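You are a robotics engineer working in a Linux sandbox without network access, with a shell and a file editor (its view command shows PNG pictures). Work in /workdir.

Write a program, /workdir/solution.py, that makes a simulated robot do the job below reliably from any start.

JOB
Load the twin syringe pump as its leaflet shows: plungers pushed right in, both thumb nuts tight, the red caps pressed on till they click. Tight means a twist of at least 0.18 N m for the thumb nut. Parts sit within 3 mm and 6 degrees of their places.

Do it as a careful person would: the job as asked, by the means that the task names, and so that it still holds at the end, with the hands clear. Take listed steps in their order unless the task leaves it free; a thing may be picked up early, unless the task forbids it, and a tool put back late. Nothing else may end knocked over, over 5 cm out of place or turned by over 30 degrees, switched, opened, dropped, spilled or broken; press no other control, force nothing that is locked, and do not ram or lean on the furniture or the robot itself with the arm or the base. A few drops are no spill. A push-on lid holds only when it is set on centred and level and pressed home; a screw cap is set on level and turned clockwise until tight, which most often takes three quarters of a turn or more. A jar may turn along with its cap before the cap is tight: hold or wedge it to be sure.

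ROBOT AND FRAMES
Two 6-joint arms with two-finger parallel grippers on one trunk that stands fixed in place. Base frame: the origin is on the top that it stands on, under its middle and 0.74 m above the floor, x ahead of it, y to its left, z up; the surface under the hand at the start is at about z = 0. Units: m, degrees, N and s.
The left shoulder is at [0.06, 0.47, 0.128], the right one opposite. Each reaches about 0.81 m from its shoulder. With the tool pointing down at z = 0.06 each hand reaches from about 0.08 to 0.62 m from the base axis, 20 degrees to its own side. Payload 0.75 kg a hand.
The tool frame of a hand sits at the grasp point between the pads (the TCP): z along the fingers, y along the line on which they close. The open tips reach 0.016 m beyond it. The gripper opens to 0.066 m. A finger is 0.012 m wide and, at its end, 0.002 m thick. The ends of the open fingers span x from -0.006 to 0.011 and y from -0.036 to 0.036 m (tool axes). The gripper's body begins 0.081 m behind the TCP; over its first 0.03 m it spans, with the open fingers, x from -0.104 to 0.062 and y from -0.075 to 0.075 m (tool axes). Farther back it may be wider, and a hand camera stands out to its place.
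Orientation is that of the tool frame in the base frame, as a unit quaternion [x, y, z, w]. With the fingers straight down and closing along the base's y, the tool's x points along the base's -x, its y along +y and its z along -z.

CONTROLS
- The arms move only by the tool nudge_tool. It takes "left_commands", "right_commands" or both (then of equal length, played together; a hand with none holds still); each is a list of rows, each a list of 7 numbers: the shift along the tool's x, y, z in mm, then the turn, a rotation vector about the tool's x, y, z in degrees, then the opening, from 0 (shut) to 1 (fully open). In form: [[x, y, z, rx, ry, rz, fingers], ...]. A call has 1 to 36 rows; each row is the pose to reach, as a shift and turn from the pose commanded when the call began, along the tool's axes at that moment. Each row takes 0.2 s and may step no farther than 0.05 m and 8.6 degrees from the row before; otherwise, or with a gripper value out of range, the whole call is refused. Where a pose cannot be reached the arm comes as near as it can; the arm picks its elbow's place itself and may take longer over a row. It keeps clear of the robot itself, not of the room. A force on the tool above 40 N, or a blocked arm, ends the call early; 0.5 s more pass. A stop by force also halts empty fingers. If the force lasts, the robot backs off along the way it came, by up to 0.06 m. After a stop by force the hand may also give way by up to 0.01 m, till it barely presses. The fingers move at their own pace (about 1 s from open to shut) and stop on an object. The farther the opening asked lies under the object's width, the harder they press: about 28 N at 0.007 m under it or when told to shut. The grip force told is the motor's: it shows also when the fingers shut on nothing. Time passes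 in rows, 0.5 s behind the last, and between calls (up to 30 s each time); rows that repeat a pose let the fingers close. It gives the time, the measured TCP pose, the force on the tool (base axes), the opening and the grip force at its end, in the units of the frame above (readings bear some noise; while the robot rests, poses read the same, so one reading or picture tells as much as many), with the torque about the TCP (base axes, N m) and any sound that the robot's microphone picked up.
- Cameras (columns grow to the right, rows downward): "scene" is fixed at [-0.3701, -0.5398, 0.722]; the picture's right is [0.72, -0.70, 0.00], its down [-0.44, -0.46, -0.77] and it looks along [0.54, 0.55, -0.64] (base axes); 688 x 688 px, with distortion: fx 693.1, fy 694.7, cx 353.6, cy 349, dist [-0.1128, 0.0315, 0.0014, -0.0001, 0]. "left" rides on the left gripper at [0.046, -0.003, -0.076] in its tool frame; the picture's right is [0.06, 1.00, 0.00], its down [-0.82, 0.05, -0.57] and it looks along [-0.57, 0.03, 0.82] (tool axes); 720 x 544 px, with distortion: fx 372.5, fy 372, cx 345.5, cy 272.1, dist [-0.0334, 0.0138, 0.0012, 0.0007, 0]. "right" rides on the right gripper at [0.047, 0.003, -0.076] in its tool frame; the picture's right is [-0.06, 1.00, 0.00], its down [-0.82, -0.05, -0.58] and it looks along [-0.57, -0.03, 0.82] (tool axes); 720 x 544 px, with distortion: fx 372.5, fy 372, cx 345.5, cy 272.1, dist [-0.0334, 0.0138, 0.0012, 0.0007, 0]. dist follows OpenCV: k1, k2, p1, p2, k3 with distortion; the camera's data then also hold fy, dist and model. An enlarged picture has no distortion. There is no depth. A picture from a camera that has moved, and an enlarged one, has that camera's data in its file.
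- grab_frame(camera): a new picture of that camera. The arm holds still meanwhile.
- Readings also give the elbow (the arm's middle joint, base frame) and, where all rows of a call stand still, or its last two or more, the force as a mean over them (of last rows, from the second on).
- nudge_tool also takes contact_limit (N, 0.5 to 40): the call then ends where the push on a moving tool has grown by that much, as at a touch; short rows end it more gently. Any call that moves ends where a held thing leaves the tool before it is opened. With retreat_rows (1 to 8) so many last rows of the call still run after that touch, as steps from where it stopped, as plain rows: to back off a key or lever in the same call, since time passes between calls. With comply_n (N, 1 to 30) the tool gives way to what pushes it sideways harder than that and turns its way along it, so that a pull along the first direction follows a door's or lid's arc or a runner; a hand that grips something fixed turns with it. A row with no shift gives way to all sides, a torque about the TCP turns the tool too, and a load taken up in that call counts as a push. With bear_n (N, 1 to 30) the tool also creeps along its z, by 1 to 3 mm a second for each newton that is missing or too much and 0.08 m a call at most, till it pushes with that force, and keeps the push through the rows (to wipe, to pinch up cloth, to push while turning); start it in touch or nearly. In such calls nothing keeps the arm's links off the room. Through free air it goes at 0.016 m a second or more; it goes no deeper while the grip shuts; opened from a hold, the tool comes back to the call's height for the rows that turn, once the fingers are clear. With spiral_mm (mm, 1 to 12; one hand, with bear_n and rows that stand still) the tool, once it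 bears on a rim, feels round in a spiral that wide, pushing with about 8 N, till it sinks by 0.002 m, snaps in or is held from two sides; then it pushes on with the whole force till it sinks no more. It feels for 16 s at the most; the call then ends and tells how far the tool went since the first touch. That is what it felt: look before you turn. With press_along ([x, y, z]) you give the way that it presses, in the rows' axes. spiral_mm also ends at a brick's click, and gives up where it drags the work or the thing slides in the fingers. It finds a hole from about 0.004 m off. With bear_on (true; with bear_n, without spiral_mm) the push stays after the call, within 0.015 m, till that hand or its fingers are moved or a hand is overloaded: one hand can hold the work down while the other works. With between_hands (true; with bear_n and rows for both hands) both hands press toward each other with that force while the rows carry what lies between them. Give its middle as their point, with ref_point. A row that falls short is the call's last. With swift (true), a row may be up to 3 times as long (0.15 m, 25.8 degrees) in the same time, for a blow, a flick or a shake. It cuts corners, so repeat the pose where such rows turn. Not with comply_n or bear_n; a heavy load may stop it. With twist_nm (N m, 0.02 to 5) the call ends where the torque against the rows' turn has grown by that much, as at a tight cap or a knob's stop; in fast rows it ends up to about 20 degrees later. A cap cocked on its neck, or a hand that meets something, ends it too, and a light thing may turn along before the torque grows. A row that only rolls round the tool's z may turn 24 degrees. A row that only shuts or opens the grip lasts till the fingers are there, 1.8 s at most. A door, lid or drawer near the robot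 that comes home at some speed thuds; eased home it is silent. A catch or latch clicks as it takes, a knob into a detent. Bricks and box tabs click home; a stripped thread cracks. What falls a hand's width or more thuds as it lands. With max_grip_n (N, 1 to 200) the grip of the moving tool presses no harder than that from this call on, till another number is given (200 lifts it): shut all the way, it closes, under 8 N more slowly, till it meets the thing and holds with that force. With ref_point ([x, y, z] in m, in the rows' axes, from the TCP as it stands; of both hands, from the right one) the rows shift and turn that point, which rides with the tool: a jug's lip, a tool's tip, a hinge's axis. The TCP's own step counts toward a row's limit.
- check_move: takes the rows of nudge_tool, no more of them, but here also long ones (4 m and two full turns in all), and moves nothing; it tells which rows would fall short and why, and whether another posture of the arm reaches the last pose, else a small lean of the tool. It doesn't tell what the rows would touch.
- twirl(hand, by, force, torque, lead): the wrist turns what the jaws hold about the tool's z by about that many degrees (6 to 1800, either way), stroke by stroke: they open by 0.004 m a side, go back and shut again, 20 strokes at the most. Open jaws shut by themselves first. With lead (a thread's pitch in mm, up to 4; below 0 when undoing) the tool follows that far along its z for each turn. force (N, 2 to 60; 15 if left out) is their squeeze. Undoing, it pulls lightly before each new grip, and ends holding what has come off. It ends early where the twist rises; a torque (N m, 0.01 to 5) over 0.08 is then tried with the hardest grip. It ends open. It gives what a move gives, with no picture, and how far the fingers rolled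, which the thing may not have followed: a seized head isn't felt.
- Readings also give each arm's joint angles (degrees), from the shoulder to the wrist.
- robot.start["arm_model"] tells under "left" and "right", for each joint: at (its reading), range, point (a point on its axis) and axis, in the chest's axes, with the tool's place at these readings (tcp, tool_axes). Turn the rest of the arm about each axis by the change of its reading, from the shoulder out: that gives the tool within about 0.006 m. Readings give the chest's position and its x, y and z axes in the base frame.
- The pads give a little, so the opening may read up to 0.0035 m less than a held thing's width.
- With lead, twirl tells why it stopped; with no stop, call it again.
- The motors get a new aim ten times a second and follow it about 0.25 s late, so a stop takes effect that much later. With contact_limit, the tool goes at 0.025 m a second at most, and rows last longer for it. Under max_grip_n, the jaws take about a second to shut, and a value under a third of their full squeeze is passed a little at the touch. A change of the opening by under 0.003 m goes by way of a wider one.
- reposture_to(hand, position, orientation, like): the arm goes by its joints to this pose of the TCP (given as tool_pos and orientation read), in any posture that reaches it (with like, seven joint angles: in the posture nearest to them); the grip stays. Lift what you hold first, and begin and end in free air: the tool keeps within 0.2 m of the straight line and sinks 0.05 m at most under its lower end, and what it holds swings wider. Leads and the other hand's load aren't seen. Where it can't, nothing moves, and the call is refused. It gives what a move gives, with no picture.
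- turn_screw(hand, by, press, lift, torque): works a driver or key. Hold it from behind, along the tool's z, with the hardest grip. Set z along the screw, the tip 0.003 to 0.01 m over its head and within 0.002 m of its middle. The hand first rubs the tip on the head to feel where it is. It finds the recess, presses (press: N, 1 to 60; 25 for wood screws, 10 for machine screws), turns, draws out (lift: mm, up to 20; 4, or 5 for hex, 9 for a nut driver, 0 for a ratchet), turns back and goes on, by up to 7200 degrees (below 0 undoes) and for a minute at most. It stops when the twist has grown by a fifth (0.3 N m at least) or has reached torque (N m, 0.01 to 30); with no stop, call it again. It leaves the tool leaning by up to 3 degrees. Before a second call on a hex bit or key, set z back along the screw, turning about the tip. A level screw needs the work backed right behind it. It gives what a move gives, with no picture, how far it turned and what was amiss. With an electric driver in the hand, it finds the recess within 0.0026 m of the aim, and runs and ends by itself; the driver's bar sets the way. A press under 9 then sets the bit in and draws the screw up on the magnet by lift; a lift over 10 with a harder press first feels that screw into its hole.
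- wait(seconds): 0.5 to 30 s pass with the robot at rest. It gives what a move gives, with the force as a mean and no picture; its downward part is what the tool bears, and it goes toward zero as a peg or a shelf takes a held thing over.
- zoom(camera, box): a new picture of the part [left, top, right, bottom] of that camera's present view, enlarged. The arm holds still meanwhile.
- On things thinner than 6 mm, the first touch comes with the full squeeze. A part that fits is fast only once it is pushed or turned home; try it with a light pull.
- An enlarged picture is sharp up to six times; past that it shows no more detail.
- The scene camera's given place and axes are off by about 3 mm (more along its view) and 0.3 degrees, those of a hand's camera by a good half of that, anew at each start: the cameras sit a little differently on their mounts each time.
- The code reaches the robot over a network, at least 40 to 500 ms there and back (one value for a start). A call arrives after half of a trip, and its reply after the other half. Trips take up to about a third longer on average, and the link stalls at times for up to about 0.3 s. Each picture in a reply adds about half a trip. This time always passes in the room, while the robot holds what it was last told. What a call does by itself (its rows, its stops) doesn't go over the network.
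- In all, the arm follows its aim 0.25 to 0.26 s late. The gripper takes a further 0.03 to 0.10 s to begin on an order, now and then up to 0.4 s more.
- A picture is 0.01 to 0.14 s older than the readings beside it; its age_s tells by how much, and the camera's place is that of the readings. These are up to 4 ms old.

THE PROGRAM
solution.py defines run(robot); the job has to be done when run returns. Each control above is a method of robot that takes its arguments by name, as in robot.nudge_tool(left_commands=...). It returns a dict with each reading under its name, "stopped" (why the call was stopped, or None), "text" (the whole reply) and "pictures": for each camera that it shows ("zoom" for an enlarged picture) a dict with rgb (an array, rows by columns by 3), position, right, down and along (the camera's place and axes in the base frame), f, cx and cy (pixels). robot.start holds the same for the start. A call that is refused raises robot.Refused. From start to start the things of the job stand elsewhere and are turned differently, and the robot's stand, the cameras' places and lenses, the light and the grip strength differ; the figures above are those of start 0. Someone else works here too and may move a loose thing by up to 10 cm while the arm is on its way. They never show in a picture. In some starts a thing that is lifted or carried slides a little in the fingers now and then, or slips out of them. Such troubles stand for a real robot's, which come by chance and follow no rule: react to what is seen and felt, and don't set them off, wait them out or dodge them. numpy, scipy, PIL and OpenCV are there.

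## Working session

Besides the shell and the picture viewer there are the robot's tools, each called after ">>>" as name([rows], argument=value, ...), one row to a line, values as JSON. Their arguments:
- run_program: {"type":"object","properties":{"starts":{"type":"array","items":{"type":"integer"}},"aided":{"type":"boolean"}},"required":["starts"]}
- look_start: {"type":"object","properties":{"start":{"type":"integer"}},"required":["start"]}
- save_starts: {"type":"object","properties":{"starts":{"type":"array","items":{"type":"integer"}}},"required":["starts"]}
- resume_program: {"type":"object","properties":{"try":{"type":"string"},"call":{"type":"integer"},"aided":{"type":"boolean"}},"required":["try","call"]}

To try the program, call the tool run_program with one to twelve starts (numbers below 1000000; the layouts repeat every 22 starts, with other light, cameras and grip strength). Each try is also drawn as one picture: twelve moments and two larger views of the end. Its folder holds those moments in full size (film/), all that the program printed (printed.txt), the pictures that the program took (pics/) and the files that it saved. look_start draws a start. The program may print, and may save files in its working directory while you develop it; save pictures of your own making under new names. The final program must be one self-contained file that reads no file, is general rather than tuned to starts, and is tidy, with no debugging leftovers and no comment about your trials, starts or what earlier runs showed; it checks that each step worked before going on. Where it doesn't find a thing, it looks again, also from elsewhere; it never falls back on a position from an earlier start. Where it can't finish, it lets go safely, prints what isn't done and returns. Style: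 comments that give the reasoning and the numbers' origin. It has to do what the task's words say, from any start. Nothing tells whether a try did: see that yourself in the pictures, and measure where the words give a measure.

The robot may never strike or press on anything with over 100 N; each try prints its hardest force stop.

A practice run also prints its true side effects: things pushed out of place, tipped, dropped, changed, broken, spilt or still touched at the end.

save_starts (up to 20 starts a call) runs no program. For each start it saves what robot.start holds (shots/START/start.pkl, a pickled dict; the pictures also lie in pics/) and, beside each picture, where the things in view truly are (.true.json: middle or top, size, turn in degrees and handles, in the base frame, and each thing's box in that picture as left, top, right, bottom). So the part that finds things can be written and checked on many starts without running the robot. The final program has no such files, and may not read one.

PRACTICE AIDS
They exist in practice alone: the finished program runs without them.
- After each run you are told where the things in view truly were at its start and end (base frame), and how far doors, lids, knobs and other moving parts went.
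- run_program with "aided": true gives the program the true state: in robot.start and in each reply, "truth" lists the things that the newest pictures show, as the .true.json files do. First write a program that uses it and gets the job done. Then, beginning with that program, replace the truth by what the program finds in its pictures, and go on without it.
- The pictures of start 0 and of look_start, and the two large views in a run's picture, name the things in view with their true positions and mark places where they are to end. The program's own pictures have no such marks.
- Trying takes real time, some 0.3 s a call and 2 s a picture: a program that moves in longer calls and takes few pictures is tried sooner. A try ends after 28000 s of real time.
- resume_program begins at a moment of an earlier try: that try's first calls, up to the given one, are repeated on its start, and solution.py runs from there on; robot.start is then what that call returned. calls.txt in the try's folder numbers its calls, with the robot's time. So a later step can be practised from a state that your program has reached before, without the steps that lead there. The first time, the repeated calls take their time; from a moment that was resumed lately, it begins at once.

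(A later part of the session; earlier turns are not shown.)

```bash
cd /workdir && cat src/30_vision.py src/35_belief.py
```

```text
# ----------------------------------------------------------------------------------------------
# Vision: the models' edges are projected into a picture and pulled onto the edges found there.
# ----------------------------------------------------------------------------------------------

# Brightness and two colour differences. Shading changes brightness most, so colour counts more.
CHANNELS = np.array([[.33, .33, .33], [1.5, -1.5, 0], [-.75, -.75, 1.5]], np.float32)
COLOURS = np.array([CHANNELS @ (rgb or (0, 0, 0)) for rgb in PAINTS.values()])
PLAIN = np.array([rgb is not None for rgb in PAINTS.values()])
PAINT_INDEX = {paint: i for i, paint in enumerate(PAINTS)}


class Picture:
    """An enlarged picture: these have no distortion, so a pinhole camera describes them."""

    def __init__(self, shot):
        self.rgb = np.asarray(shot['rgb'])
        self.f, self.centre = float(shot['f']), np.array([shot['cx'], shot['cy']], float)
        axes = np.array([shot['right'], shot['down'], shot['along']], float).T
        self.given = frame(Rotation.from_matrix(axes).as_matrix(), shot['position'])
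        self.size = np.array(self.rgb.shape[1::-1])
        # Scaled so that the picture's bright parts are about as bright as the paints' table has it.
        exposure = 0.75 / max(np.percentile(self.rgb[::8, ::8], 90), 40)
        self.channels = self.rgb.astype(np.float32) @ CHANNELS.T * np.float32(exposure)
        self.hidden = np.zeros(self.rgb.shape[:2], np.uint8)

    def project(self, points):
        return points[..., :2] / np.maximum(points[..., 2:], 1e-3) * self.f + self.centre

    def rays(self, pixels):
        return np.c_[(pixels - self.centre) / self.f, np.ones(len(pixels))]

    def silhouette(self, solids, pose):
        mask = np.zeros(self.rgb.shape[:2], np.uint8)
        for solid in solids:
            points = apply(pose, solid.corners)
            if points[:, 2].min() > 0.002:
                hull = cv2.convexHull(np.clip(self.project(points), -3e4, 3e4).astype(np.int32))
                cv2.fillConvexPoly(mask, hull, 1)
        return mask

    def hide(self, solids, pose, margin):
        grown = cv2.dilate(self.silhouette(solids, pose), np.ones((2 * margin + 1,) * 2, np.uint8))
        self.hidden |= grown

    def shows(self, pixels, margin=4):
        inside = np.all((pixels > margin) & (pixels < self.size - 1 - margin), -1)
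        u = np.clip(pixels, 0, self.size - 1).astype(int)
        return inside & (self.hidden[u[..., 1], u[..., 0]] == 0)

    def takes_in(self, shape, pose):
        """Whether any of a shape at this pose (camera's frame) may lie in the picture."""
        points = apply(pose, shape.corners)
        pixels = self.project(points[points[:, 2] > 0.01])
        return len(pixels) > 0 and np.all((pixels.max(0) > 0) & (pixels.min(0) < self.size))

    def slopes(self, blur):
        """Steps of the channels along columns and rows, on a grid half the blur (px) wide."""
        cell = blur / 2
        small = cv2.resize(self.channels, None, fx=1 / cell, fy=1 / cell,
                           interpolation=cv2.INTER_AREA)
        small = cv2.GaussianBlur(small, (0, 0), 1.2)
        steps = np.dstack([cv2.Sobel(small, cv2.CV_32F, 1, 0), cv2.Sobel(small, cv2.CV_32F, 0, 1)])
        hidden = cv2.resize(self.hidden, small.shape[1::-1], interpolation=cv2.INTER_NEAREST)
        steps[cv2.dilate(hidden, np.ones((3, 3), np.uint8)) > 0] = 0
        steps[[0, -1]] = steps[:, [0, -1]] = 0
        return steps / 2, cell


def cast(picture, placed, pixels):
    """Depth, paint and surface normal of what the models put at these pixels."""
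    depth = np.full(len(pixels), np.inf)
    paint, normal = np.full(len(pixels), PAINT_INDEX['mat']), np.zeros((len(pixels), 3))
    rays = picture.rays(pixels)
    for solids, pose in placed:
        R, origin = pose[:3, :3], inv(pose)[:3, 3]
        for solid in solids:
            outline = picture.project(apply(pose, solid.corners))
            near = np.flatnonzero(np.all((pixels >= outline.min(0)) & (pixels <= outline.max(0)), 1))
            if len(near):
                reach, face = solid.pierce(origin, rays[near] @ R)
                nearer = reach < depth[near]
                hit = near[nearer]
                depth[hit], paint[hit] = reach[nearer], PAINT_INDEX[solid.paint]
                normal[hit] = solid.normals[face[nearer]] @ R.T
    return depth, paint, normal


def edge_points(picture, solids, pose, gap, reach):
    """Points about gap px apart on a model's outlines and creases, with their directions."""
    eye = inv(pose)[:3, 3]
    ends = []
    for solid in solids:
        facing = (solid.normals @ eye > solid.offsets)[solid.sides].sum(1)
        ends.append(solid.corners[solid.edges[(facing == 1) | (facing == 2) & solid.sharp]])
    ends = np.concatenate(ends)
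    ends = ends[apply(pose, ends)[:, :, 2].min(1) > 0.01]
    a, b = picture.project(apply(pose, ends)).transpose(1, 0, 2)
    length = np.linalg.norm(b - a, axis=1)
    run = np.r_[0, np.cumsum(np.minimum(length, 2000))]
    marks = np.arange(gap / 2, run[-1], gap)
    edge = np.searchsorted(run, marks) - 1
    along = ends[edge, 1] - ends[edge, 0]
    points = ends[edge, 0] + along * ((marks - run[edge]) / np.diff(run)[edge])[:, None]
    pixels = picture.project(apply(pose, points))
    keep = np.all((pixels > -reach) & (pixels < picture.size + reach), 1)
    return points[keep], unit(b - a)[edge[keep]] @ [[0, 1], [-1, 0]]


class Edges:
    """Visible edge points of the chosen models, each with the change of colour expected across."""

    def __init__(self, picture, placed, chosen, gap=7.0, reach=0):
        found = [edge_points(picture, *placed[i], gap, reach) for i in chosen]
        body = np.concatenate([np.full(len(p), i) for i, (p, _) in zip(chosen, found)])
        points, across = (np.concatenate(a) for a in zip(*found))
        seen = np.concatenate([apply(placed[i][1], p) for i, (p, _) in zip(chosen, found)])
        u = picture.project(seen)
        depth, paint, normal = cast(picture, placed, np.r_[u, u - 2 * across, u + 2 * across])
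        _, before, after = paint.reshape(3, -1)
        bend = (normal[len(u):2 * len(u)] * normal[2 * len(u):]).sum(1)
        change = COLOURS[after] - COLOURS[before]
        signed = PLAIN[before] & PLAIN[after] & (np.linalg.norm(change, axis=1) > 0.12)
        keep = (depth[:len(u)] > seen[:, 2] - 0.4 * MM) & ((before != after) | (bend < 0.85))
        if not reach:
            keep &= picture.shows(u)
        self.body, self.points, self.across = body[keep], points[keep], across[keep]
        self.change, self.signed = unit(change[keep]), signed[keep]
        # Creases and shiny steel may show or not, as the light has it: they count less.
        self.weight = np.where(self.signed, 1.0, 0.3)
        # A knurl's teeth stand 0.45 mm to either side of its model's outline.
        knurl, hole = ((before == PAINT_INDEX[p]) | (after == PAINT_INDEX[p]) for p in ('knurled', 'black'))
        self.ripple = ((knurl & ~hole) * 0.45 * MM * picture.f / seen[:, 2])[keep]

    def peaks(self, picture, pixels, reach):
        """The three clearest edges across each point: their offsets (px) and strengths (0 to 1)."""
        steps = np.arange(-reach - 2, reach + 3)
        along = self.across @ [[0, 1], [-1, 0]]
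        profile = 0
        for side in (-1.5, 0, 1.5):
            u = (pixels + side * along)[:, None] + steps[:, None] * self.across[:, None]
            profile = profile + cv2.remap(picture.channels, u.astype(np.float32), None,
                                          cv2.INTER_LINEAR, borderMode=cv2.BORDER_REPLICATE) / 3
        step = profile[:, 2:] - profile[:, :-2]
        step = np.where(self.signed[:, None], np.einsum('nkc,nc->nk', step, self.change),
                        np.linalg.norm(step * [1, .5, .5], axis=2))
        a, b, c = step[:, :-2], step[:, 1:-1], step[:, 2:]
        offset = steps[2:-2] + 0.5 * (a - c) / np.minimum(a - 2 * b + c, -1e-9)
        height = np.where((b > a) & (b >= c) & (b > 0), b, 0)
        best = np.argsort(-height, 1)[:, :3]
        offset, height = (np.take_along_axis(v, best, 1) for v in (offset, height))
        # 0.04 is a step a few times the grain; a weak peak beside a strong one is its echo.
        strength = height ** 2 / (height ** 2 + 0.04 ** 2) * np.sqrt(height / (height[:, :1] + 1e-9))
        return np.where(height > 0, offset, 0), strength


class Fit:
    """Corrects the poses of the models in a picture, held by what was known before.

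    `things` lists (solids, pose in the camera's frame). The unknowns z are scaled to be standard
    normal beforehand, and moves[i] @ z is the twist that corrects thing i.
    """

    def __init__(self, picture, things, moves):
        self.picture, self.things, self.moves = picture, things, moves
        self.identity = np.eye(moves.shape[2])
        self.z, self.covariance = np.zeros(moves.shape[2]), self.identity
        self.support, self.count = np.zeros(len(things)), np.zeros(len(things))

    def placed(self):
        corrections = from_twist(self.moves @ self.z)
        return [(solids, pose @ T) for (solids, pose), T in zip(self.things, corrections)]

    def linearise(self, edges):
        """The edge points' pixels, and how these move with the unknowns."""
        seen, moves = np.zeros((len(edges.body), 3)), np.zeros((len(edges.body), 3, len(self.z)))
        for i, (_, pose) in enumerate(self.placed()):
            mine = edges.body == i
            points = edges.points[mine]
            seen[mine] = apply(pose, points)
            moves[mine] = pose[:3, :3] @ (self.moves[i, :3] - skew(points) @ self.moves[i, 3:])
        depth = np.maximum(seen[:, 2], 1e-3)[:, None, None]
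        flow = (moves[:, :2] - seen[:, :2, None] / depth * moves[:, 2:]) * self.picture.f / depth
        return self.picture.project(seen), flow

    def pixels(self, edges, pick, tries):
        """Where the picked edge points fall for each of many values of the unknowns."""
        seen = np.zeros((len(tries), len(pick), 3), np.float32)
        for i in np.unique(edges.body[pick]):
            mine = edges.body[pick] == i
            poses = self.things[i][1] @ from_twist(tries @ self.moves[i].T)
            seen[:, mine] = apply(poses, edges.points[pick[mine]])
        return self.picture.project(seen)

    def search(self, chosen, guesses):
        """Values of the unknowns that put the edges on like edges, tried from blurred to sharp."""
        rng = np.random.default_rng(0)
        edges = Edges(self.picture, self.placed(), chosen, 6.0, reach=80)
        if len(edges.body) < 8:
            return []
        # A small thing gets more than its share of the points.
        share = edges.weight / np.sqrt(np.bincount(edges.body)[edges.body])
        pick = rng.choice(len(share), min(len(share), 260), False, share / share.sum())
        across, signed, weight = edges.across[pick], edges.signed[pick], edges.weight[pick]
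        change = np.where(signed[:, None], edges.change[pick], X)
        wanted = np.c_[change * across[:, :1], change * across[:, 1:]].astype(np.float32)
        flow = self.linearise(edges)[1][pick]
        motion = np.einsum('nak,nal->kl', flow, flow) / len(pick)
        blur = float(np.clip(np.sqrt(np.trace(motion)) / 4, 3, 14))
        kept, doubt = self.z[None], self.identity * 1.5
        while True:
            noise = rng.standard_normal((len(kept), 1800 // len(kept), len(self.z)))
            noise[:, 0] = 0
            tries = (kept[:, None] + noise @ np.linalg.cholesky(doubt).T).reshape(-1, len(self.z))
            slopes, cell = self.picture.slopes(blur)
            u = (self.pixels(edges, pick, tries) + 0.5) / cell
            u = np.clip(u, 0, np.array(slopes.shape[1::-1]) - 1).astype(int)
            step = np.einsum('hnc,nc->hn', slopes[u[..., 1], u[..., 0]], wanted)
            step = np.where(signed, step, np.abs(step))
            score = (step / (np.abs(step) + 0.15)) @ weight / weight.sum() - 0.002 * (tries ** 2).sum(1)
            last = blur <= 3
            tries, kept = tries[np.argsort(-score)[:400]], []
            while len(tries) and len(kept) < (guesses if last else 15):
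                kept.append(tries[0])
                away = tries - tries[0]
                tries = tries[((away @ motion) * away).sum(1) > (7 if last else blur) ** 2]
            if last:
                return kept
            kept = np.array(kept)
            doubt = np.linalg.inv(self.identity + motion / (0.55 * blur) ** 2)
            blur = max(blur / 1.6, 3)

    def refine(self, chosen, reaches=(16, 10, 4)):
        """Robust least squares on the distances across the edges; gives the share of them met.

        Parallel edges lie close together on these things, and some mix of them always fits. So
        each round starts from several places and keeps the one that meets the most edges.
        """
        rng = np.random.default_rng(0)
        self.support, self.count = np.zeros(len(self.things)), np.zeros(len(self.things))
        for reach in reaches:
            edges = Edges(self.picture, self.placed(), chosen)
            if len(edges.body) < 8:
                return 0.0
            pixels, flow = self.linearise(edges)
            slope = np.einsum('nak,na->nk', flow, edges.across)
            offsets, strength = edges.peaks(self.picture, pixels, reach)
            doubt = np.linalg.inv(self.identity + slope.T @ slope / len(slope) / (reach / 5) ** 2)
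            steps = rng.standard_normal((16 if reach > 6 else 1, len(self.z)))
            steps = steps @ np.linalg.cholesky(doubt).T
            steps[0] = 0

            def belief(width):
                misses = offsets - (steps @ slope.T)[..., None]
                return strength * np.exp(-0.5 * misses ** 2 / (width ** 2 + edges.ripple[:, None] ** 2))
            for width in np.geomspace(max(reach / 3, 2), 1.0, 7):
                beliefs = belief(width)
                aim = offsets[np.arange(len(offsets)), beliefs.argmax(2)]
                # Neighbouring points share their errors, so each counts as if 1.5 px off.
                weighted = slope.T * (beliefs.max(2) * edges.weight / (1.5 ** 2 + edges.ripple ** 2))[:, None]
                normal = weighted @ slope + self.identity
                steps = np.linalg.solve(normal, weighted @ aim[..., None] - self.z[:, None])[..., 0]
            met, ends = belief(1.5).max(2) * edges.weight, self.z + steps
            merit = met.sum(1) - 0.3 * (ends ** 2).sum(1)
            best = merit.argmax()
            self.z, self.covariance = ends[best], np.linalg.inv(normal[best])
        self.count = np.bincount(edges.body, edges.weight, len(self.things))
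        self.support = np.bincount(edges.body, met[best], len(self.things)) / (self.count + 1e-9)
        return merit[best] / (edges.weight.sum() + 10)

    def solve(self, chosen, good=0.72, guesses=4):
        """Refines from where the things were expected, then from a search's guesses till good."""
        def guessed():
            yield self.z
            self.z = np.zeros(len(self.z))
            yield from self.search(chosen, guesses)
        results = []
        for guess in guessed():
            self.z = guess
            results.append((self.refine(chosen), self.z, self.covariance, self.support, self.count))
            if results[-1][0] > good and self.support[self.count > 10].min(initial=1) > 0.6:
                break
        score, self.z, self.covariance, self.support, self.count = max(results, key=lambda r: r[0])
        return score
# ----------------------------------------------------------------------------------------------
# Belief: one Kalman filter holds the errors of both arms, of the cameras and of every pose.
# The arms truly lie degrees from their readings, so only what a picture shows of two things
# together is exact; the filter's covariance carries that from one picture to the next move.
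# ----------------------------------------------------------------------------------------------

class Belief:
    def __init__(self):
        self.covariance, self.members = np.zeros((0, 0)), []

    def enrol(self, member, size):
        self.members.append(member)
        self.covariance = np.pad(self.covariance, (0, size))
        return slice(len(self.covariance) - size, len(self.covariance))

    def reset(self, slot, doubt):
        self.covariance[slot] = self.covariance[:, slot] = 0
        self.covariance[slot, slot] = doubt

    def gain(self, slopes):
        """How the state follows the standard normal unknowns that span these functions of it."""
        variances, axes = np.linalg.eigh(slopes @ self.covariance @ slopes.T)
        open_ = variances > 1e-10
        return self.covariance @ slopes.T @ axes[:, open_] / np.sqrt(variances[open_])

    def correct(self, change):
        for member in self.members:
            member.correct(change[member.slot])

    def narrow(self, gain, remaining):
        self.covariance -= gain @ (np.eye(len(remaining)) - remaining) @ gain.T

    def observe(self, slope, surprise, noise):
        """Takes in one number that is `surprise` more than the state predicts."""
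        shared = self.covariance @ slope
        gain = shared / (slope @ shared + noise ** 2)
        self.correct(gain * surprise)
        self.covariance -= np.outer(gain, shared)


class Body:
    """An uncertain pose, in the base frame or in that of a parent: a hand, or the pump."""

    def __init__(self, belief, name, shape=None):
        self.belief, self.name, self.shape = belief, name, shape
        self.slot = belief.enrol(self, 6)
        self.local = self.parent = None

    @property
    def found(self):
        return self.local is not None

    def put(self, pose, doubt, parent=None):
        """Starts anew from this pose in the base frame; the doubt is in its own axes."""
        self.local, self.parent = inv(parent.pose()) @ pose if parent else pose, parent
        self.belief.reset(self.slot, doubt)

    def lose(self):
        self.local = self.parent = None

    def loosen(self, doubt):
        self.belief.covariance[self.slot, self.slot] += doubt

    def pose(self):
        return self.parent.pose() @ self.local if self.parent else self.local

    def middle(self):
        return apply(self.pose(), self.shape.middle)

    def slope(self):
        """The twist of this pose for each unit of the filter's state."""
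        slope = np.zeros((6, len(self.belief.covariance)))
        if self.parent:
            slope += adjoint(inv(self.local)) @ self.parent.slope()
        slope[:, self.slot] += np.eye(6)
        return slope

    def correct(self, change):
        if self.found:
            self.local = self.local @ from_twist(change)


def lying(pose, slide, turn, rock=0.5):
    """The doubt of a pose that may slide (mm) and turn (degrees) on what bears it."""
    own = adjoint(frame(pose[:3, :3].T))
    return own @ spread([slide, slide, rock], [rock, rock, turn]) @ own.T
```

```bash
cd /workdir && cat src/45_world.py src/50_plan.py
```

```text
# ----------------------------------------------------------------------------------------------
# The world: the things of the job, and looking at them.
# ----------------------------------------------------------------------------------------------

class World:
    def __init__(self, robot):
        self.robot, self.belief = robot, Belief()
        self.left, self.right = self.arms = [Arm(robot, self.belief, name) for name in ('left', 'right')]
        self.scene = Body(self.belief, 'scene')
        self.scene.put(Picture(robot.start['pictures']['scene']).given, spread([3, 3, 5], 0.3))
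        self.things = [Body(self.belief, shape.name, shape) for shape in
                       FIXTURES + (BARREL, BARREL, PLUNGER, PLUNGER, BAR, YOKE, CAP, CAP, NUT, NUT)]
        self.pump, self.board = self.landmarks = self.things[:2]

    def known(self, *shapes):
        return [thing for thing in self.things if thing.found and (not shapes or thing.shape in shapes)]

    def window(self, eye, points, closest):
        """The part of a camera's view that takes in these points, at most so much enlarged."""
        lens = self.robot.start['pictures'][eye.name]
        size = np.array(np.shape(lens['rgb'])[1::-1], float)
        if points is None:
            return [0, 0, *map(int, size)]
        seen = apply(inv(eye.pose()), points)
        flat = np.clip(seen[:, :2] / np.maximum(seen[:, 2:], 0.01), -1, 1)
        flat *= 1 + lens['dist'][0] * (flat ** 2).sum(1, keepdims=True)
        pixels = np.clip(flat * lens['f'] + [lens['cx'], lens['cy']], 0, size)
        low, high = pixels.min(0), pixels.max(0)
        half = size / 2 * np.clip(((high - low + 60) / size).max(), 1 / closest, 1)
        centre = np.clip((low + high) / 2, half, size - half)
        return [int(v) for v in np.r_[centre - half, centre + half]]

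    def picture(self, eye, points=None, closest=2.0):
        reply = self.robot.zoom(camera=eye.name, box=self.window(eye, points, closest))
        picture = Picture(reply['pictures']['zoom'])
        if eye.parent:
            eye.parent.note_picture(picture)
            picture.hide(finger_solids(eye.parent.opening), inv(eye.local), int(picture.f / 70))
        return picture

    def fit(self, picture, eye, things, others=()):
        """A fit of these things; the others only hide them and stand behind them."""
        view = inv(eye.pose())
        bodies = list(things) + [other for other in others if other not in things]
        poses = [view @ body.pose() for body in bodies]
        seen_from = eye.slope()
        slopes = np.array([body.slope() - adjoint(inv(pose)) @ seen_from for body, pose in zip(bodies, poses)])
        gain = self.belief.gain(np.concatenate(slopes[:len(things)]))
        return Fit(picture, [(body.shape.solids, pose) for body, pose in zip(bodies, poses)], slopes @ gain), gain

    def adopt(self, fit, gain, eye, things):
        """Takes a fit into the filter. The second round mends what linearising left over."""
        self.belief.correct(gain @ fit.z)
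        left = [step_between(inv(eye.pose()) @ thing.pose(), pose) for thing, (_, pose) in zip(things, fit.placed())]
        weights = np.tile([1, 1, 1, 0.05, 0.05, 0.05], len(things))
        moves = np.concatenate(fit.moves[:len(things)]) * weights[:, None]
        slack = np.eye(len(fit.z)) * (0.1 * MM) ** 2
        self.belief.correct(gain @ np.linalg.solve(moves.T @ moves + slack, moves.T @ (np.ravel(left) * weights)))
        self.belief.narrow(gain, fit.covariance)

    def match(self, picture, eye, things):
        """Fits these things together; gives those that show where they were expected."""
        view = inv(eye.pose())
        others = [thing for thing in self.known() if picture.takes_in(thing.shape, view @ thing.pose())]
        things = [thing for thing in others if thing in things]
        while things:
            for thing in things:
                thing.loosen(lying(thing.pose(), 0.1, 0.05, 0.03) if thing.shape in FIXTURES else spread(0.2, 0.2))
            fit, gain = self.fit(picture, eye, things, others)
            fit.solve(list(range(len(things))))
            support = np.where(fit.count > 8, fit.support, 0)[:len(things)]
            if support.min() > 0.5:
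                self.adopt(fit, gain, eye, things)
                break
            things.pop(support.argmin())
        return things

    def look(self, eye, things, points=None, closest=2.0):
        return self.match(self.picture(eye, points, closest), eye, [*things, *self.landmarks])

    def calibrate(self, arm):
        """Finds how a hand camera sits on its mount, from the outlines of the fingers' ends."""
        reply = self.robot.zoom(camera=arm.name, box=self.window(arm.eye, None, 1))
        ends = [solid for k, solid in enumerate(finger_solids(arm.opening)) if k % 3 == 0]
        slope = np.zeros((6, len(self.belief.covariance)))
        slope[:, arm.eye.slot] = -adjoint(arm.eye.local)
        gain = self.belief.gain(slope)
        picture = Picture(reply['pictures']['zoom'])
        rest = [solid for k, solid in enumerate(finger_solids(arm.opening)) if k % 3]
        picture.hide(rest, inv(arm.eye.local), 12)
        fit = Fit(picture, [(ends, inv(arm.eye.local))], (slope @ gain)[None])
        if fit.solve([0], good=0.6) > 0.35:
            self.belief.correct(gain @ fit.z)
            self.belief.narrow(gain, fit.covariance)
        return fit
# ----------------------------------------------------------------------------------------------
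# Planning: which hand takes a part how, and by which way it gets there without touching anything.
# ----------------------------------------------------------------------------------------------

def probes(solids, spacing):
    """Points along the edges of these solids."""
    points = []
    for solid in solids:
        for a, b in solid.corners[solid.edges]:
            points.append(np.linspace(a, b, int(np.linalg.norm(b - a) / spacing) + 2))
    return np.unique(np.concatenate(points).round(4), axis=0)


# The gripper's body as the robot's description spans it, its camera, and the wrist behind them.
GRIPPER = [box('black', -104, 62, -75, 75, -111, -81), box('black', 25, 68, -22, 22, -100, -63),
           turned('black', [(-200, 40), (-111, 40)], 'z', sides=6)]
# The robot's own fixtures: the camera mast, leaning back from the origin, and an arm's foot.
MAST = [turned('black', [(0, 52), (30, 52)], 'z', sides=8),
        Solid('black', rectangle(-25, 25, -25, 25, 30), rectangle(-125, -75, -25, 25, 400))]
FOOT = [turned('black', [(0, 105), (20, 105)], 'z', sides=8), turned('black', [(20, 60), (160, 60)], 'z', sides=8)]

TABLE = np.array([[-0.12, -0.62], [0.62, 0.62]])  # the corners of what the hands can reach of it


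@functools.cache
def hand_model(opening):
    """The solids of a hand, and points on them that lie closest together at the fingertips."""
    fingers = finger_solids(opening)
    return fingers + GRIPPER, np.r_[probes(fingers[0::3], 0.008), probes(fingers[1::3] + fingers[2::3], 0.025),
                                    probes(GRIPPER, 0.035)]


class Room:
    """What a hand has to keep clear of, as things stand now."""

    def __init__(self, world, without=None, hands=()):
        self.placed = [(MAST, np.eye(4))] + [(FOOT, shift(arm.shoulder * [1, 1, 0])) for arm in world.arms]
        self.placed += [(GRIPPER + finger_solids(arm.opening), arm.pose()) for arm in hands]
        self.placed += [(thing.shape.bulk, thing.pose()) for thing in world.known() if thing is not without]
        self.corners = np.concatenate([apply(pose, s.corners) for solids, pose in self.placed for s in solids])

    def distance(self, points, beyond=0.03):
        """How far each point is from the table or a thing; far ones just get `beyond`."""
        flat = points.reshape(-1, 3)
        distance = np.minimum(flat[:, 2], beyond)
        for solids, pose in self.placed:
            local = apply(inv(pose), flat)
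            corners = np.concatenate([solid.corners for solid in solids])
            near = np.flatnonzero(np.all((local > corners.min(0) - beyond) & (local < corners.max(0) + beyond), 1))
            for solid in solids if len(near) else ():
                distance[near] = np.minimum(distance[near], solid.distance(local[near]))
        return distance.reshape(points.shape[:-1])

    def floor(self):
        """A function that tells the height of what stands at points of the table."""
        cell = 2 * MM
        heights = np.zeros((np.ptp(TABLE, axis=0)[::-1] / cell).astype(int), np.float32)
        pieces = [apply(pose, solid.corners) for solids, pose in self.placed for solid in solids]
        for corners in sorted(pieces, key=lambda corners: corners[:, 2].max()):
            outline = cv2.convexHull(((corners[:, :2] - TABLE[0]) / cell).astype(np.int32))
            cv2.fillConvexPoly(heights, outline, corners[:, 2].max())

        def height(points):
            u = np.clip((points[..., :2] - TABLE[0]) / cell, 0, np.array(heights.shape[::-1]) - 1).astype(int)
            return heights[u[..., 1], u[..., 0]]
        return height

    def clearance(self, arm, tools, opening, load=None):
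        """The room to spare at each tool pose. The body needs 6 mm more than the fingertips."""
        solids, points = hand_model(round(opening, 3))
        margin = 6 * MM * np.clip(-points[:, 2] / 0.08, 0, 1)
        if load is not None:
            carried = apply(load.local, probes(load.shape.bulk, 0.012))
            points, margin = np.r_[points, carried], np.r_[margin, np.zeros(len(carried))]
        spare = (self.distance(apply(tools, points)) - margin).min(1)
        spare = np.minimum(spare, self.distance(arm.forearms(tools), 0.07).min(1) - 0.04)
        near = np.linalg.norm(self.corners - tools[:, None, :3, 3], axis=2).min(0) < 0.17
        if near.any():
            corners = apply(np.linalg.inv(tools), self.corners[near])
            for solid in solids:
                spare = np.minimum(spare, solid.distance(corners).min(1) - 4 * MM * (solid in GRIPPER))
        return spare


def strain(arm, tools):
    """What speaks against each tool pose: a lean, a stretched or folded arm, a twisted wrist."""
    cost = np.full(tools.shape[:-2], np.inf)
    down = (tools[..., 2, 2] < -0.55) & (np.abs(tools[..., 2, 1]) < 0.55)
    if down.any():
        T = tools[down]
        q = arm.angles_for(T)
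        terms = [np.degrees(np.arccos(np.minimum(-T[:, 2, 2], 1))) / 30, np.degrees(np.arcsin(T[:, 2, 1])) / 8,
                 np.maximum(65 - q[:, 2], 0) / 18, np.maximum(q[:, 2] - 150, 0) / 12,
                 np.maximum(45 - q[:, 4], 0) / 20, q[:, 5] / 130]
        cost[down] = np.where(np.all((q > LOWEST + 4) & (q < HIGHEST - 4), 1), np.square(terms).sum(0), np.inf)
    return cost


def stances(arm, room, tools, opening, approach):
    """The cost of each tool pose, counting the room on its approach. The first axis lists choices
    of which one is enough, so of very many poses only the least strained are checked."""
    cost = strain(arm, tools)
    cases = max(np.isfinite(cost).any(0).sum(), 1)
    np.put_along_axis(cost, np.argsort(cost, 0)[max(1000 // cases, 3):], np.inf, 0)
    for offset in approach:
        open_ = np.isfinite(cost)
        if open_.any():
            moved = shift(offset) @ tools[open_]
            spare = room.clearance(arm, moved, opening)
            fine = (spare > -0.5 * MM) & arm.reaches(moved)
            cost[open_] += np.where(fine, np.maximum(1 - spare / (4 * MM), 0) ** 2, np.inf)
    return cost


def gape(shape):
    """The opening with which the fingers go round a part: 8 to 9 mm clear on either side."""
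    return min(shape.width + 0.017, FULL_OPENING)


FROM_ABOVE = [0 * Z, 0.025 * Z, 0.055 * Z]
RELAY_COST = 3  # as bad as a lean of 50 degrees


def clear_spots(world, room, shape):
    """Poses in which the part lies flat and free, in both arms' reach and well ahead of the mast."""
    board, slab, rest = world.board.pose(), BOARD.solids[0], shape.rests[0]
    poses = [shift([x, y, 0]) @ spin(Z, yaw) for x in np.arange(0.1, 0.4, 0.015) for y in np.arange(-0.18, 0.19, 0.02)
             for yaw in range(0, 360, 30 if shape is not NUT else 360)
             if max(np.hypot(*(arm.shoulder[:2] - [x, y])) for arm in world.arms) < 0.62]
    outline = apply(rest, probes(shape.bulk, 0.015)) * [1, 1, 0]
    poses = np.array(poses)
    poses[slab.distance(apply(inv(board) @ poses, outline + 0.005 * Z)).max(1) < -0.004, 2, 3] = slab.corners[:, 2].max()
    if shape in (BAR, YOKE):  # long enough to lie across a pair of rails, on the flats between their notches
        poses = np.r_[poses, [board @ shift(np.array(place) * MM) @ spin(Z, yaw)
                              for place in ((-55, 90, 24.1), (50, 90, 25.1)) for yaw in (90, -90)]]
    # Taken 9 mm up, the outline is 9 mm from what bears it: nothing else may come nearer.
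    return poses[room.distance(apply(poses, outline + 0.009 * Z)).min(1) > 0.008] @ rest


def plan(world, thing, seat, approach):
    """The next move of a part toward its seat: (arm, twin, grip, None) to bring it there, or with
    a pose in place of None, to lay it down where a hand can take it as the seat needs."""
    shape, room = thing.shape, Room(world, thing)
    holds = shape.twins[:, None] @ shape.grips
    taking = np.array([stances(arm, room, thing.pose() @ holds, gape(shape), FROM_ABOVE) for arm in world.arms])
    give = np.array([stances(arm, room, seat @ holds, shape.width + 0.01, approach).min(0) for arm in world.arms])
    take = taking.min(1)
    a, g = np.unravel_index((take + give).argmin(), take.shape)
    best, spot = take[a, g] + give[a, g], None
    say('plan', thing.name, 'take', take.min(1), 'give', give.min(1), 'direct', best, a, g)
    if take.min() + give.min() + RELAY_COST < best:
        spots = clear_spots(world, room, shape)
        # Each end keeps its eight best grips. Strain is quickly told, so it sets the order of the spots.
        ends = [[(cost[i, k], i, k) for i, k in zip(*np.unravel_index(np.argsort(cost, None)[:8], cost.shape))
                 if np.isfinite(cost[i, k])] for cost in (take, give)]
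        least = sum(np.min([cost + strain(world.arms[i], spots @ holds[:, k, None]).min(0) for cost, i, k in end], 0)
                    for end in ends) + RELAY_COST
        for tried, n in enumerate(np.argsort(least)):
            if least[n] >= best - 0.03 * tried:  # the longer the search, the more a spot has to promise
                break
            first, second = [min((cost + stances(world.arms[i], room, spots[n] @ holds[:, k], gape(shape),
                                                 FROM_ABOVE[::2]).min(), i, k) for cost, i, k in end) for end in ends]
            if first[0] + second[0] + RELAY_COST < best:
                best, spot, (a, g) = first[0] + second[0] + RELAY_COST, spots[n], first[1:]
                say('  relay', best, a, g, spot[:3, 3] * 1e3, heading(spot[:3, 0]), len(spots), least[n])
    if not np.isfinite(best):
        raise Trouble(f'no hand can take the {thing.name} as it lies')
    return world.arms[a], shape.twins[taking[a, :, g].argmin()], shape.grips[g], spot


def tool_pose(point, facing, lean=0):
    """Fingers down, the camera looking toward the heading `facing`, the fingers leaning that way."""
    return shift(point) @ spin(Z, facing) @ spin(Y, 180 - lean)


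def lookout(world, point, distance):
    """The arm and tool pose from which a hand's camera best sees a point, well above its fingers."""
    room, choices = Room(world), []
    for arm in (arm for arm in world.arms if arm.load is None):
        sighted = apply(arm.eye.local, distance * unit([0, -0.36, 1]))
        tools = np.array([tool_pose(point, facing, lean) @ shift(-sighted)
                          for facing in range(0, 360, 20) for lean in (-25, -10, 5, 20)])
        cost = strain(arm, tools) + np.where(room.clearance(arm, tools, FULL_OPENING) > 0.02, 0, np.inf)
        cost += np.abs(arm.angles_for(tools) - arm.angles).max(1) / 60
        choices.append((cost.min(), arm, tools[cost.argmin()]))
    cost, arm, tool = min(choices, key=lambda choice: choice[0])
    return (arm, tool) if np.isfinite(cost) else None


def raised(arm, angles, height):
    """A posture this much higher, drawn in toward the shoulder where the arm is too short."""
    pose = shift(height * Z) @ arm.pose(angles)
    wrist = pose[:3, 3] - HAND * pose[:3, 2] - arm.shoulder
    out = np.hypot(*wrist[:2])
    pose[:2, 3] -= wrist[:2] / out * max(out - np.sqrt(max(0.57 ** 2 - wrist[2] ** 2, 0.01)), 0)
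    return arm.angles_for(pose) if height else angles


def sweep(arm, stops):
    """Readings a row apart through these postures: at most 28 mm and 6.5 degrees, eased at the ends."""
    fine = np.concatenate([np.linspace(a, b, 24)[1:] for a, b in zip(stops, stops[1:])])
    fine = np.r_[stops[:1], fine]
    poses = [arm.forward(q) for q in fine]
    run = np.cumsum([0] + [max(d / 0.028, a / 6.5) + 1e-6 for d, a in map(apart, poses, poses[1:])])
    rows = int(run[-1]) + 4
    speed = np.minimum(np.minimum(np.arange(1, rows + 1), np.arange(rows, 0, -1)) / 3, 1)
    marks = np.cumsum(speed) / speed.sum() * run[-1]
    return np.transpose([np.interp(marks, run, joint) for joint in fine.T])


def route(world, arm, pose):
    """A free way to a tool pose: straight in the joints, over what lies between, or round the mast."""
    room = Room(world, arm.load, [other for other in world.arms if other is not arm])
    goal = arm.angles_for(pose)
    ends = room.clearance(arm, np.array([arm.pose(), pose]), arm.opening, arm.load)
    best, heights = None, (0, .04, .09, .15, .22)
    for first, second, detour in sorted(itertools.product(heights, heights, (0, .1)), key=sum):
        stops = [arm.angles, raised(arm, arm.angles, first), raised(arm, goal, second), goal]
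        if detour:
            halfway = arm.pose((stops[1] + stops[2]) / 2)
            halfway[0, 3] = 0.2  # between the mast and the leaflet
            stops.insert(2, arm.angles_for(halfway))
        path = sweep(arm, stops)
        tools = np.array([arm.pose(q) for q in path])
        # Under way the arm trails and sags by a centimetre or two; near the ends less will do.
        gone = np.linalg.norm(tools[:, None, :3, 3] - [arm.pose()[:3, 3], pose[:3, 3]], axis=2)
        wanted = np.minimum((ends - 3 * MM + 0.25 * gone).min(1), 0.02)
        lacking = (wanted - room.clearance(arm, tools, arm.opening, arm.load)).max()
        if best is None or lacking < best[0]:
            best = lacking, path
        if lacking < 0:
            break
    if best[0] > 0.012:
        raise Trouble(f'there is no free way for the {arm.name} arm')
    return best[1]
```

```bash
cd /workdir && cat src/55_find.py src/60_task.py src/70_job.py
```

```text
# ----------------------------------------------------------------------------------------------
# Finding: every way in which a thing could lie is scored by colour; edges then confirm the best.
# ----------------------------------------------------------------------------------------------

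# The paints that colour alone tells apart, common ones first; the first three are grounds.
TELLING = ('mat', 'board', 'white', 'dark', 'blue', 'red', 'orange', 'green')
LABELS = np.array([TELLING.index(name) if name in TELLING else -1
                   for name in ({'bright': 'white', 'seal': 'white', 'knurled': 'dark'}.get(paint, paint) for paint in PAINTS)])


def tint(rgb):
    """Brightness and two colour ratios, as logarithms; the 0.04 keeps the grain of dark parts down."""
    red, green, blue = np.moveaxis(np.log(np.asarray(rgb, np.float32) + 0.04), -1, 0)
    return np.stack([(red + green + blue) / 3, red - green, blue - green], -1)


def paint_labels(picture):
    """The likeliest telling paint of each pixel, the mat being the measure of the light."""
    seen, paints = tint(cv2.blur(picture.rgb, (3, 3)) / 255), tint([PAINTS[name] for name in TELLING])
    mat = (np.abs(seen - paints[0]) < [0.7, 0.11, 0.11]).all(2) & (picture.hidden == 0)
    if mat.mean() > 0.02:
        seen += paints[0] - np.median(seen[mat], 0)
    # Vivid paints vary more in their ratios than grey ones.
    vivid = 0.07 + 0.2 * np.hypot(*paints[:, 1:].T)
    misfits = [(((seen - paint) / np.float32([0.4, v, v])) ** 2).sum(2) + 3 * np.log(v) for paint, v in zip(paints, vivid)]
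    labels = np.argmin(misfits, 0)
    # Greys go by brightness alone: against the mat the board is at +0.2, and dark things at -0.25 or less.
    greys = np.array([3, 1, 2])[np.digitize(seen[..., 0] - paints[0, 0], [-0.08, 0.4])]
    return np.where(picture.hidden > 0, -1, np.where(np.isin(labels, [1, 2, 3]), greys, labels))


def swatch(shape, rest):
    """Sample points of a lying shape: within each telling paint, and on a ring just outside it."""
    rng = np.random.default_rng(0)
    cell = np.abs(apply(rest, shape.corners)[:, :2]).max() / 50
    above = Picture(dict(rgb=np.zeros((160, 160, 3)), f=5 / cell, cx=80, cy=80, position=5 * Z,
                         right=X, down=-Y, along=-Z))
    pixels = np.indices((160, 160))[::-1].reshape(2, -1).T
    depth, paint, _ = cast(above, [(shape.solids, inv(above.given) @ rest)], pixels)
    top = np.maximum(5 - depth, 0).reshape(160, 160)
    points = np.c_[(pixels - 80) * [cell, -cell], np.maximum(top.ravel() - 3 * MM, 0)]
    label = np.where(np.isfinite(depth), LABELS[paint], -1)
    inside = {k: rng.choice(points[label == k], 32) for k in np.unique(label[label >= 0])}
    margin = min(int(3 * MM / cell) + 3, 20)
    near, far = (cv2.dilate(top, cv2.getStructuringElement(cv2.MORPH_ELLIPSE, (2 * m + 1,) * 2)).ravel()
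                 for m in (margin, margin + 2))
    return inside, rng.choice(np.c_[points[:, :2], far][(far > 0) & (near == 0)], 32)


def lay(places, points):
    """Points of a lying shape at each of many places (x, y, z, yaw in rad)."""
    x, y, z, yaw = places.T[..., None].astype(np.float32)
    u, v, w = points.T.astype(np.float32)
    return np.stack([x + np.cos(yaw) * u - np.sin(yaw) * v, y + np.sin(yaw) * u + np.cos(yaw) * v, z + w], -1)


class Finder:
    """Looks for things in one picture."""

    def __init__(self, world, picture, eye):
        self.world, self.picture, self.eye = world, picture, eye
        self.labels = paint_labels(picture)

    def evidence(self, label):
        """Where the picture shows a paint that no known thing accounts for."""
        shown = self.labels == label
        for thing in self.world.known():
            same = [solid for solid in thing.shape.solids
                    if LABELS[PAINT_INDEX[solid.paint]] == label or thing.shape is LEAFLET]
            shown &= self.picture.silhouette(same, inv(self.eye.pose()) @ thing.pose()) == 0
        return shown

    def sampler(self, mask, blur):
        """A function that reads the mask, blurred by so many metres of the table, at points."""
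        view, scale = inv(self.eye.pose()).astype(np.float32), self.picture.f / (1.2 * self.eye.pose()[2, 3])
        width = int(3 * blur * scale) | 3
        image = np.pad(cv2.blur(mask.astype(np.float32), (width, width)), 1)

        def read(points):
            u = np.clip(self.picture.project(apply(view, points)) + 1.5, 0, self.picture.size + 1).astype(int)
            return image[u[..., 1], u[..., 0]]
        return read

    def guesses(self, shape, rest, floor):
        """The best few (score, pose) of a shape that rests in this way on whatever is under it."""
        rng = np.random.default_rng(0)
        inside, ring = swatch(shape, rest)
        size = np.ptp(apply(rest, shape.corners)[:, :2], axis=0)
        step = np.clip(size.min() / 4, 0.004, 0.016)
        turn = min(2 * step / size.max(), 0.5)
        masks = [self.evidence(k) for k in inside] + [np.isin(self.labels, [k for k in range(3) if k not in inside])]
        feet = np.concatenate(list(inside.values()))

        def score(places, blur, every=1):
            *paints, ground = [self.sampler(mask, blur) for mask in masks]
            places[:, 2] = 0 if shape in FIXTURES else floor(lay(places, feet[::2 * every])).max(1)
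            shares = [read(lay(places, points[::every])).mean(1) for read, points in zip(paints, inside.values())]
            # Seen aslant, the thing itself may hide a point of the ring or its foot, but not both.
            around = np.maximum(*[ground(lay(places, ring[::every] * [1, 1, up])) for up in (0, 1)]).mean(1)
            # One picture leaves the height open, and lying high on something is the less likely.
            return np.prod(shares, 0) ** (1 / len(shares)) * (0.3 + 0.7 * around) * np.maximum(1 - 4 * places[:, 2], 0)

        # A first sieve: the centre of the shape's rarest paint has to fall near pixels of that paint.
        centre = inside[max(inside)].mean(0)
        grid = np.mgrid[tuple(slice(*ends, step) for ends in TABLE.T)].reshape(2, -1).T
        grid = np.c_[grid, centre[2] + floor(grid) * (shape not in FIXTURES)]
        eye = self.eye.pose()[:3, 3]
        grid = grid[np.linalg.norm(grid - eye, axis=1) < 2 * eye[2]]  # farther off, the view is too flat
        promise = self.sampler(masks[-2], max(inside[max(inside)].std(0).max(), step))(grid)
        promise *= 0.1 + self.sampler(masks[-1], size.max() / 1.5)(grid)
        grid = grid[np.argsort(-promise)[:min((promise > 0.002).sum(), 1500)]]
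        if not len(grid):
            return []
        yaws = np.arange(0, 2 * np.pi, turn)
        places = np.c_[np.repeat(grid, len(yaws), 0), np.tile(yaws, len(grid))]
        places[:, :2] = lay(places, -centre[None])[:, 0, :2]
        places = places[np.argsort(-score(places, step / 2.5, 4))[:2000]]
        for share, count in ((0.4, 24), (0.2, 10), (0.1, 6), (0, 6)):
            scores, kept = score(places, max(share * step, 1.5 * MM)), []
            order = np.argsort(-scores)
            while len(order) and len(kept) < count:
                kept.append(order[0])
                away = places[order] - places[order[0]]
                order = order[np.hypot(*away[:, :2].T) + np.abs(np.sin(away[:, 3] / 2)) * size.max()
                              > max(3 * step, size.max() / 4)]
            if share:
                places = np.repeat(places[kept], 80, 0)
                places += share * rng.standard_normal(places.shape) * [step, step, 0, turn]
        return [(scores[k], shift(places[k, :3]) @ spin(Z, np.degrees(places[k, 3])) @ rest) for k in kept]

    def find(self, thing):
        """Gives a lost thing the pose that this picture bears out best, if any does."""
        shape, floor = thing.shape, Room(self.world).floor()
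        # Things mostly lie the usual way up: another rest has to show clearly better.
        guesses = sorted([(score - 0.1 * (k > 0), pose) for k, rest in enumerate(shape.rests)
                          for score, pose in self.guesses(shape, rest, floor)], key=lambda guess: -guess[0])
        # The pump and the board stand level, the leaflet as nearly as it is known; parts may lie on an edge.
        sink, rock = {PUMP: (.2, .05), BOARD: (.2, .05), LEAFLET: (1.5, .5)}.get(shape, (6, 5))
        doubt = spread([60, 60, sink], [rock, rock, 15])
        best = None
        for colour, pose in guesses[:6]:
            if colour < max(0.2, 0.6 * guesses[0][0]):
                break
            own = adjoint(frame(pose[:3, :3].T, shape.middle))
            thing.put(pose, own @ doubt @ own.T)
            fit, gain = self.world.fit(self.picture, self.eye, [thing], self.world.known())
            merit = fit.refine([0]) + 0.5 * colour
            say('   guess', thing.name, 'colour %.2f support %.2f/%d' % (colour, fit.support[0], fit.count[0]), thing.middle() * 1e3, '%.0f' % heading(pose[:3, 0]))
            if fit.support[0] > 0.55 and fit.count[0] > 8 and (best is None or merit > best[0]):
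                best = merit, pose, own @ doubt @ own.T, fit, gain
        thing.lose()
        if best:
            thing.put(*best[1:3])
            self.world.adopt(*best[3:], self.eye, [thing])
            if shape not in FIXTURES:
                self.ground(thing)
        return thing.found

    def ground(self, thing):
        """One picture tells the distance badly, but a part rests on what is under it."""
        pose, slope = thing.pose(), thing.slope()
        gap = Room(self.world, thing).distance(apply(pose, probes(thing.shape.bulk, 0.003))).min()
        self.world.belief.observe(pose[2, :3] @ (slope[:3] - skew(thing.shape.middle) @ slope[3:]), -gap, 1.5 * MM)
# ----------------------------------------------------------------------------------------------
# Handling: taking a part up, bringing it to a pose, letting it go.
# ----------------------------------------------------------------------------------------------

class Hands:
    def __init__(self, robot):
        self.robot, self.world = robot, World(robot)

    def go(self, arm, pose):
        arm.travel(route(self.world, arm, pose))

    def park(self, arm):
        pose = tool_pose([0.33, arm.shoulder[1], 0.33], 0)
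        if apart(arm.pose(), pose)[0] > 0.04:
            self.go(arm, pose)

    def take_turn(self, arm):
        for other in self.world.arms:
            if other is not arm:
                self.park(other)

    def scan(self, eye, things, points=None):
        """One picture, searched for those of these things that are lost; true if none is left."""
        world = self.world
        picture = world.picture(eye, points, closest=6)
        world.match(picture, eye, world.landmarks)
        finder = Finder(world, picture, eye)
        return all([thing.found or finder.find(thing) for thing in things])

    def hover(self, point, distance):
        """Brings a free hand's camera over a point; gives that camera, if any can get there."""
        view = lookout(self.world, point, distance)
        if view:
            self.take_turn(view[0])
            view[0].grip(FULL_OPENING)
            self.go(*view)
            return view[0].eye

    def search(self, things, near=None):
        """Looks for lost things: where one was last, with the scene camera, then all over the table."""
        world = self.world

        def from_above(x, y, distance):
            eye = self.hover([x, y, 0.01], distance)
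            return eye and self.scan(eye, things)
        if near is not None and from_above(*near[:2], 0.27):
            return
        for arm in world.arms:
            self.park(arm)
        for y0, y1 in ((-500, 50), (-100, 450)) if world.known() else ((-500, 450),):
            if self.scan(world.scene, things, box('mat', -50, 480, y0, y1, 0, 60).corners):
                return
        # Till the leaflet is known, the hands stay higher than its top.
        distance = 0.33 if world.known(LEAFLET) else 0.42
        for y, x in itertools.product((-0.36, -0.18, 0, 0.18, 0.36), (0.28, 0.08)):
            if from_above(x, y, distance):
                return
        raise Trouble('not found: ' + ', '.join(thing.name for thing in things if not thing.found))

    def locate(self, parts, near=None):
        """Finds parts and confirms each in a further, closer picture: two views also fix its height."""
        world, doubtful = self.world, list(parts)
        for _ in range(len(parts) + 6):
            lost = [part for part in doubtful if not part.found]
            if lost:
                self.search(lost, near)
            part = doubtful[0]
            near = part.middle()
            eye = self.hover(near, 0.2)
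            if eye is None:
                raise Trouble(f'the {part.name} lies out of reach')
            picture = world.picture(eye)
            world.match(picture, eye, world.landmarks)
            for other in list(doubtful):
                seen = apply(inv(eye.pose()), other.middle())
                if np.linalg.norm(seen) < 0.3 and picture.shows(picture.project(seen), 40):
                    other.loosen(lying(other.pose(), 1.5, 2, 1))
                    if world.match(picture, eye, [other]):
                        doubtful.remove(other)
            if not doubtful:
                return
            if part in doubtful:
                part.lose()
                Finder(world, picture, eye).find(part)
        raise Trouble(f'the {doubtful[0].name} does not show clearly')

    def survey(self):
        world = self.world
        for arm in world.arms:
            arm.grip(FULL_OPENING)
            arm.travel(sweep(arm, [arm.angles, raised(arm, arm.angles, max(0.33 - arm.pose()[2, 3], 0.01))]))
        for arm in world.arms:
            self.park(arm)
            world.calibrate(arm)
        self.search(world.things[:3])
        self.locate(world.things[3:])

    def see(self, arm, thing, *landmarks):
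        """Looks at a thing with a hand's camera; true if it and the landmarks are where expected."""
        if thing is arm.load:  # a pinch lets a part slide between the pads and pivot on them
            own = adjoint(inv(thing.local))
            thing.loosen(own @ spread([0.6, 0.1, 0.6], [0.2, 1.5, 0.2]) @ own.T)
        points = None if landmarks else apply(thing.pose(), thing.shape.corners)
        seen = self.world.look(arm.eye, [thing, *landmarks], points, closest=1.3)
        return all(one in seen for one in (thing, *landmarks))

    def pick(self, arm, thing, twin, grip):
        def tool(height):
            return shift(height * Z) @ thing.pose() @ twin @ grip
        self.take_turn(arm)
        arm.grip(gape(thing.shape))
        self.go(arm, tool(0.055))
        for height, within in ((0.055, 8), (0.022, 2)):
            arm.settle(tool(height), within * MM)
            if not self.see(arm, thing):
                return False
        arm.settle(tool(0), 1 * MM)
        self.see(arm, thing)
        arm.settle(tool(0), 1 * MM)
        arm.grip(0)
        thing.put(thing.pose() @ twin, spread(1.5, 2), arm)
        arm.load = thing
        arm.travel(arm.line(shift(0.05 * Z) @ arm.pose(), 8 * MM))
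        if not self.see(arm, thing):
            raise Trouble(f'the {thing.name} is not in the hand')
        say('held', step_between(inv(grip), thing.local) * U6, arm.opening, arm.reply[arm.name + '_finger_force'])
        return True

    def stance(self, arm, pose, approach):
        """The twin of the held part with which the hand is best placed at this pose."""
        thing = arm.load
        tools = pose @ thing.shape.twins @ inv(thing.local)
        cost = stances(arm, Room(self.world, thing), tools, thing.shape.width + 0.004, approach)
        if not np.isfinite(cost.min()):
            raise Trouble(f'the {thing.name} sits in the hand so that it cannot go to its place')
        return thing.shape.twins[cost.argmin()]

    def align(self, arm, goal, point, free, within=0.7 * MM, tries=5, beside=()):
        """Brings a point of the held part to where it is at the pose `goal()`, by looks and moves."""
        thing = arm.load
        for _ in range(tries):
            arm.settle(goal() @ inv(thing.local), within, apply(thing.local, point), free)
            if not self.see(arm, thing, self.world.pump, *beside):
                raise Trouble(f'the {thing.name} and the pump do not show as expected')
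            miss = arm.miss(goal() @ inv(thing.local), apply(thing.local, point), free)
            say('align', miss / MM, step_between(goal(), thing.pose())[3:] * 57.3)
            if np.linalg.norm(miss) < 1.3 * within and apart(goal(), thing.pose())[1] < 1.5:
                return

    def release(self, arm, parent=None):
        thing, arm.load = arm.load, None
        thing.put(thing.pose(), spread(1.5, 2), parent)
        arm.grip(thing.shape.width + 0.01)
        arm.travel(arm.line(shift(0.045 * Z) @ arm.pose(), 8 * MM))

    def lay_down(self, arm, spot):
        thing = arm.load
        spot = spot @ self.stance(arm, spot, FROM_ABOVE)
        self.go(arm, shift(0.04 * Z) @ spot @ inv(thing.local))
        self.see(arm, thing, self.world.board)
        arm.settle(shift(0.008 * Z) @ spot @ inv(thing.local), 2 * MM)
        arm.press(shift(-0.008 * Z) @ spot @ inv(thing.local), -Z, 0, apply(thing.local, thing.shape.middle))
        self.release(arm)
        self.see(arm, thing)

    def fetch(self, thing, seat, approach):
        """Gets a part into a hand that can bring it to its seat, by way of the table if need be."""
        for _ in range(6):
            arm, twin, grip, spot = plan(self.world, thing, seat, approach)
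            if not self.pick(arm, thing, twin, grip):
                last = thing.middle()
                thing.lose()
                self.locate([thing], last)
                continue
            if spot is None:
                return arm
            self.lay_down(arm, spot)
# ----------------------------------------------------------------------------------------------
# The job, in the leaflet's order. Seats are in the pump's frame.
# ----------------------------------------------------------------------------------------------

def seat_at(x, y, z):
    return shift(np.array([x, y, z]) * MM)


class Job(Hands):
    def offset(self, thing, seat):
        """How far (m, the pump's axes) a part is from its seat."""
        return (inv(self.world.pump.pose()) @ thing.pose())[:3, 3] - seat[:3, 3]

    def tighten(self, arm, nut, seat):
        """Screws a nut down its stud in strokes of the wrist, taking a new grip for each."""
        pump, running = self.world.pump, []
        for _ in range(12):
            arm.grip(nut.shape.width + 0.01)
            arm.roll(-158 - arm.angles[5])
            friction = [arm.roll(4), arm.roll(4)]
            nut.loosen(spread([0.1, 0.1, 1], 0.1))
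            if not self.see(arm, nut, pump):
                raise Trouble('the thumb nut does not show on its stud')
            height, tool = self.offset(nut, seat)[2], arm.pose()
            say('stroke', height * 1e3)
            upright = frame(turn_onto(tool[:3, 2], -Z) @ tool[:3, :3], (pump.pose() @ seat)[:3, 3] + (height + 0.02) * Z)
            arm.settle(upright, 0.8 * MM, 0.012 * Z, Z)
            arm.grip(0)
            running += friction
            twists = [0, 0, 0]
            while arm.angles[5] < 150:
                step = np.clip((0.29 - max(twists[-2:])) / 0.007, 5, 40)
                twists.append(arm.roll(min(step, 156 - arm.angles[5])) - np.mean(running))
                if np.mean(twists[-3:]) > 0.29:
                    say(np.mean(running), np.round(twists, 2).tolist())
                    return
            say(np.mean(running), np.round(twists, 2).tolist())
        raise Trouble('the thumb nut does not get tight')
```

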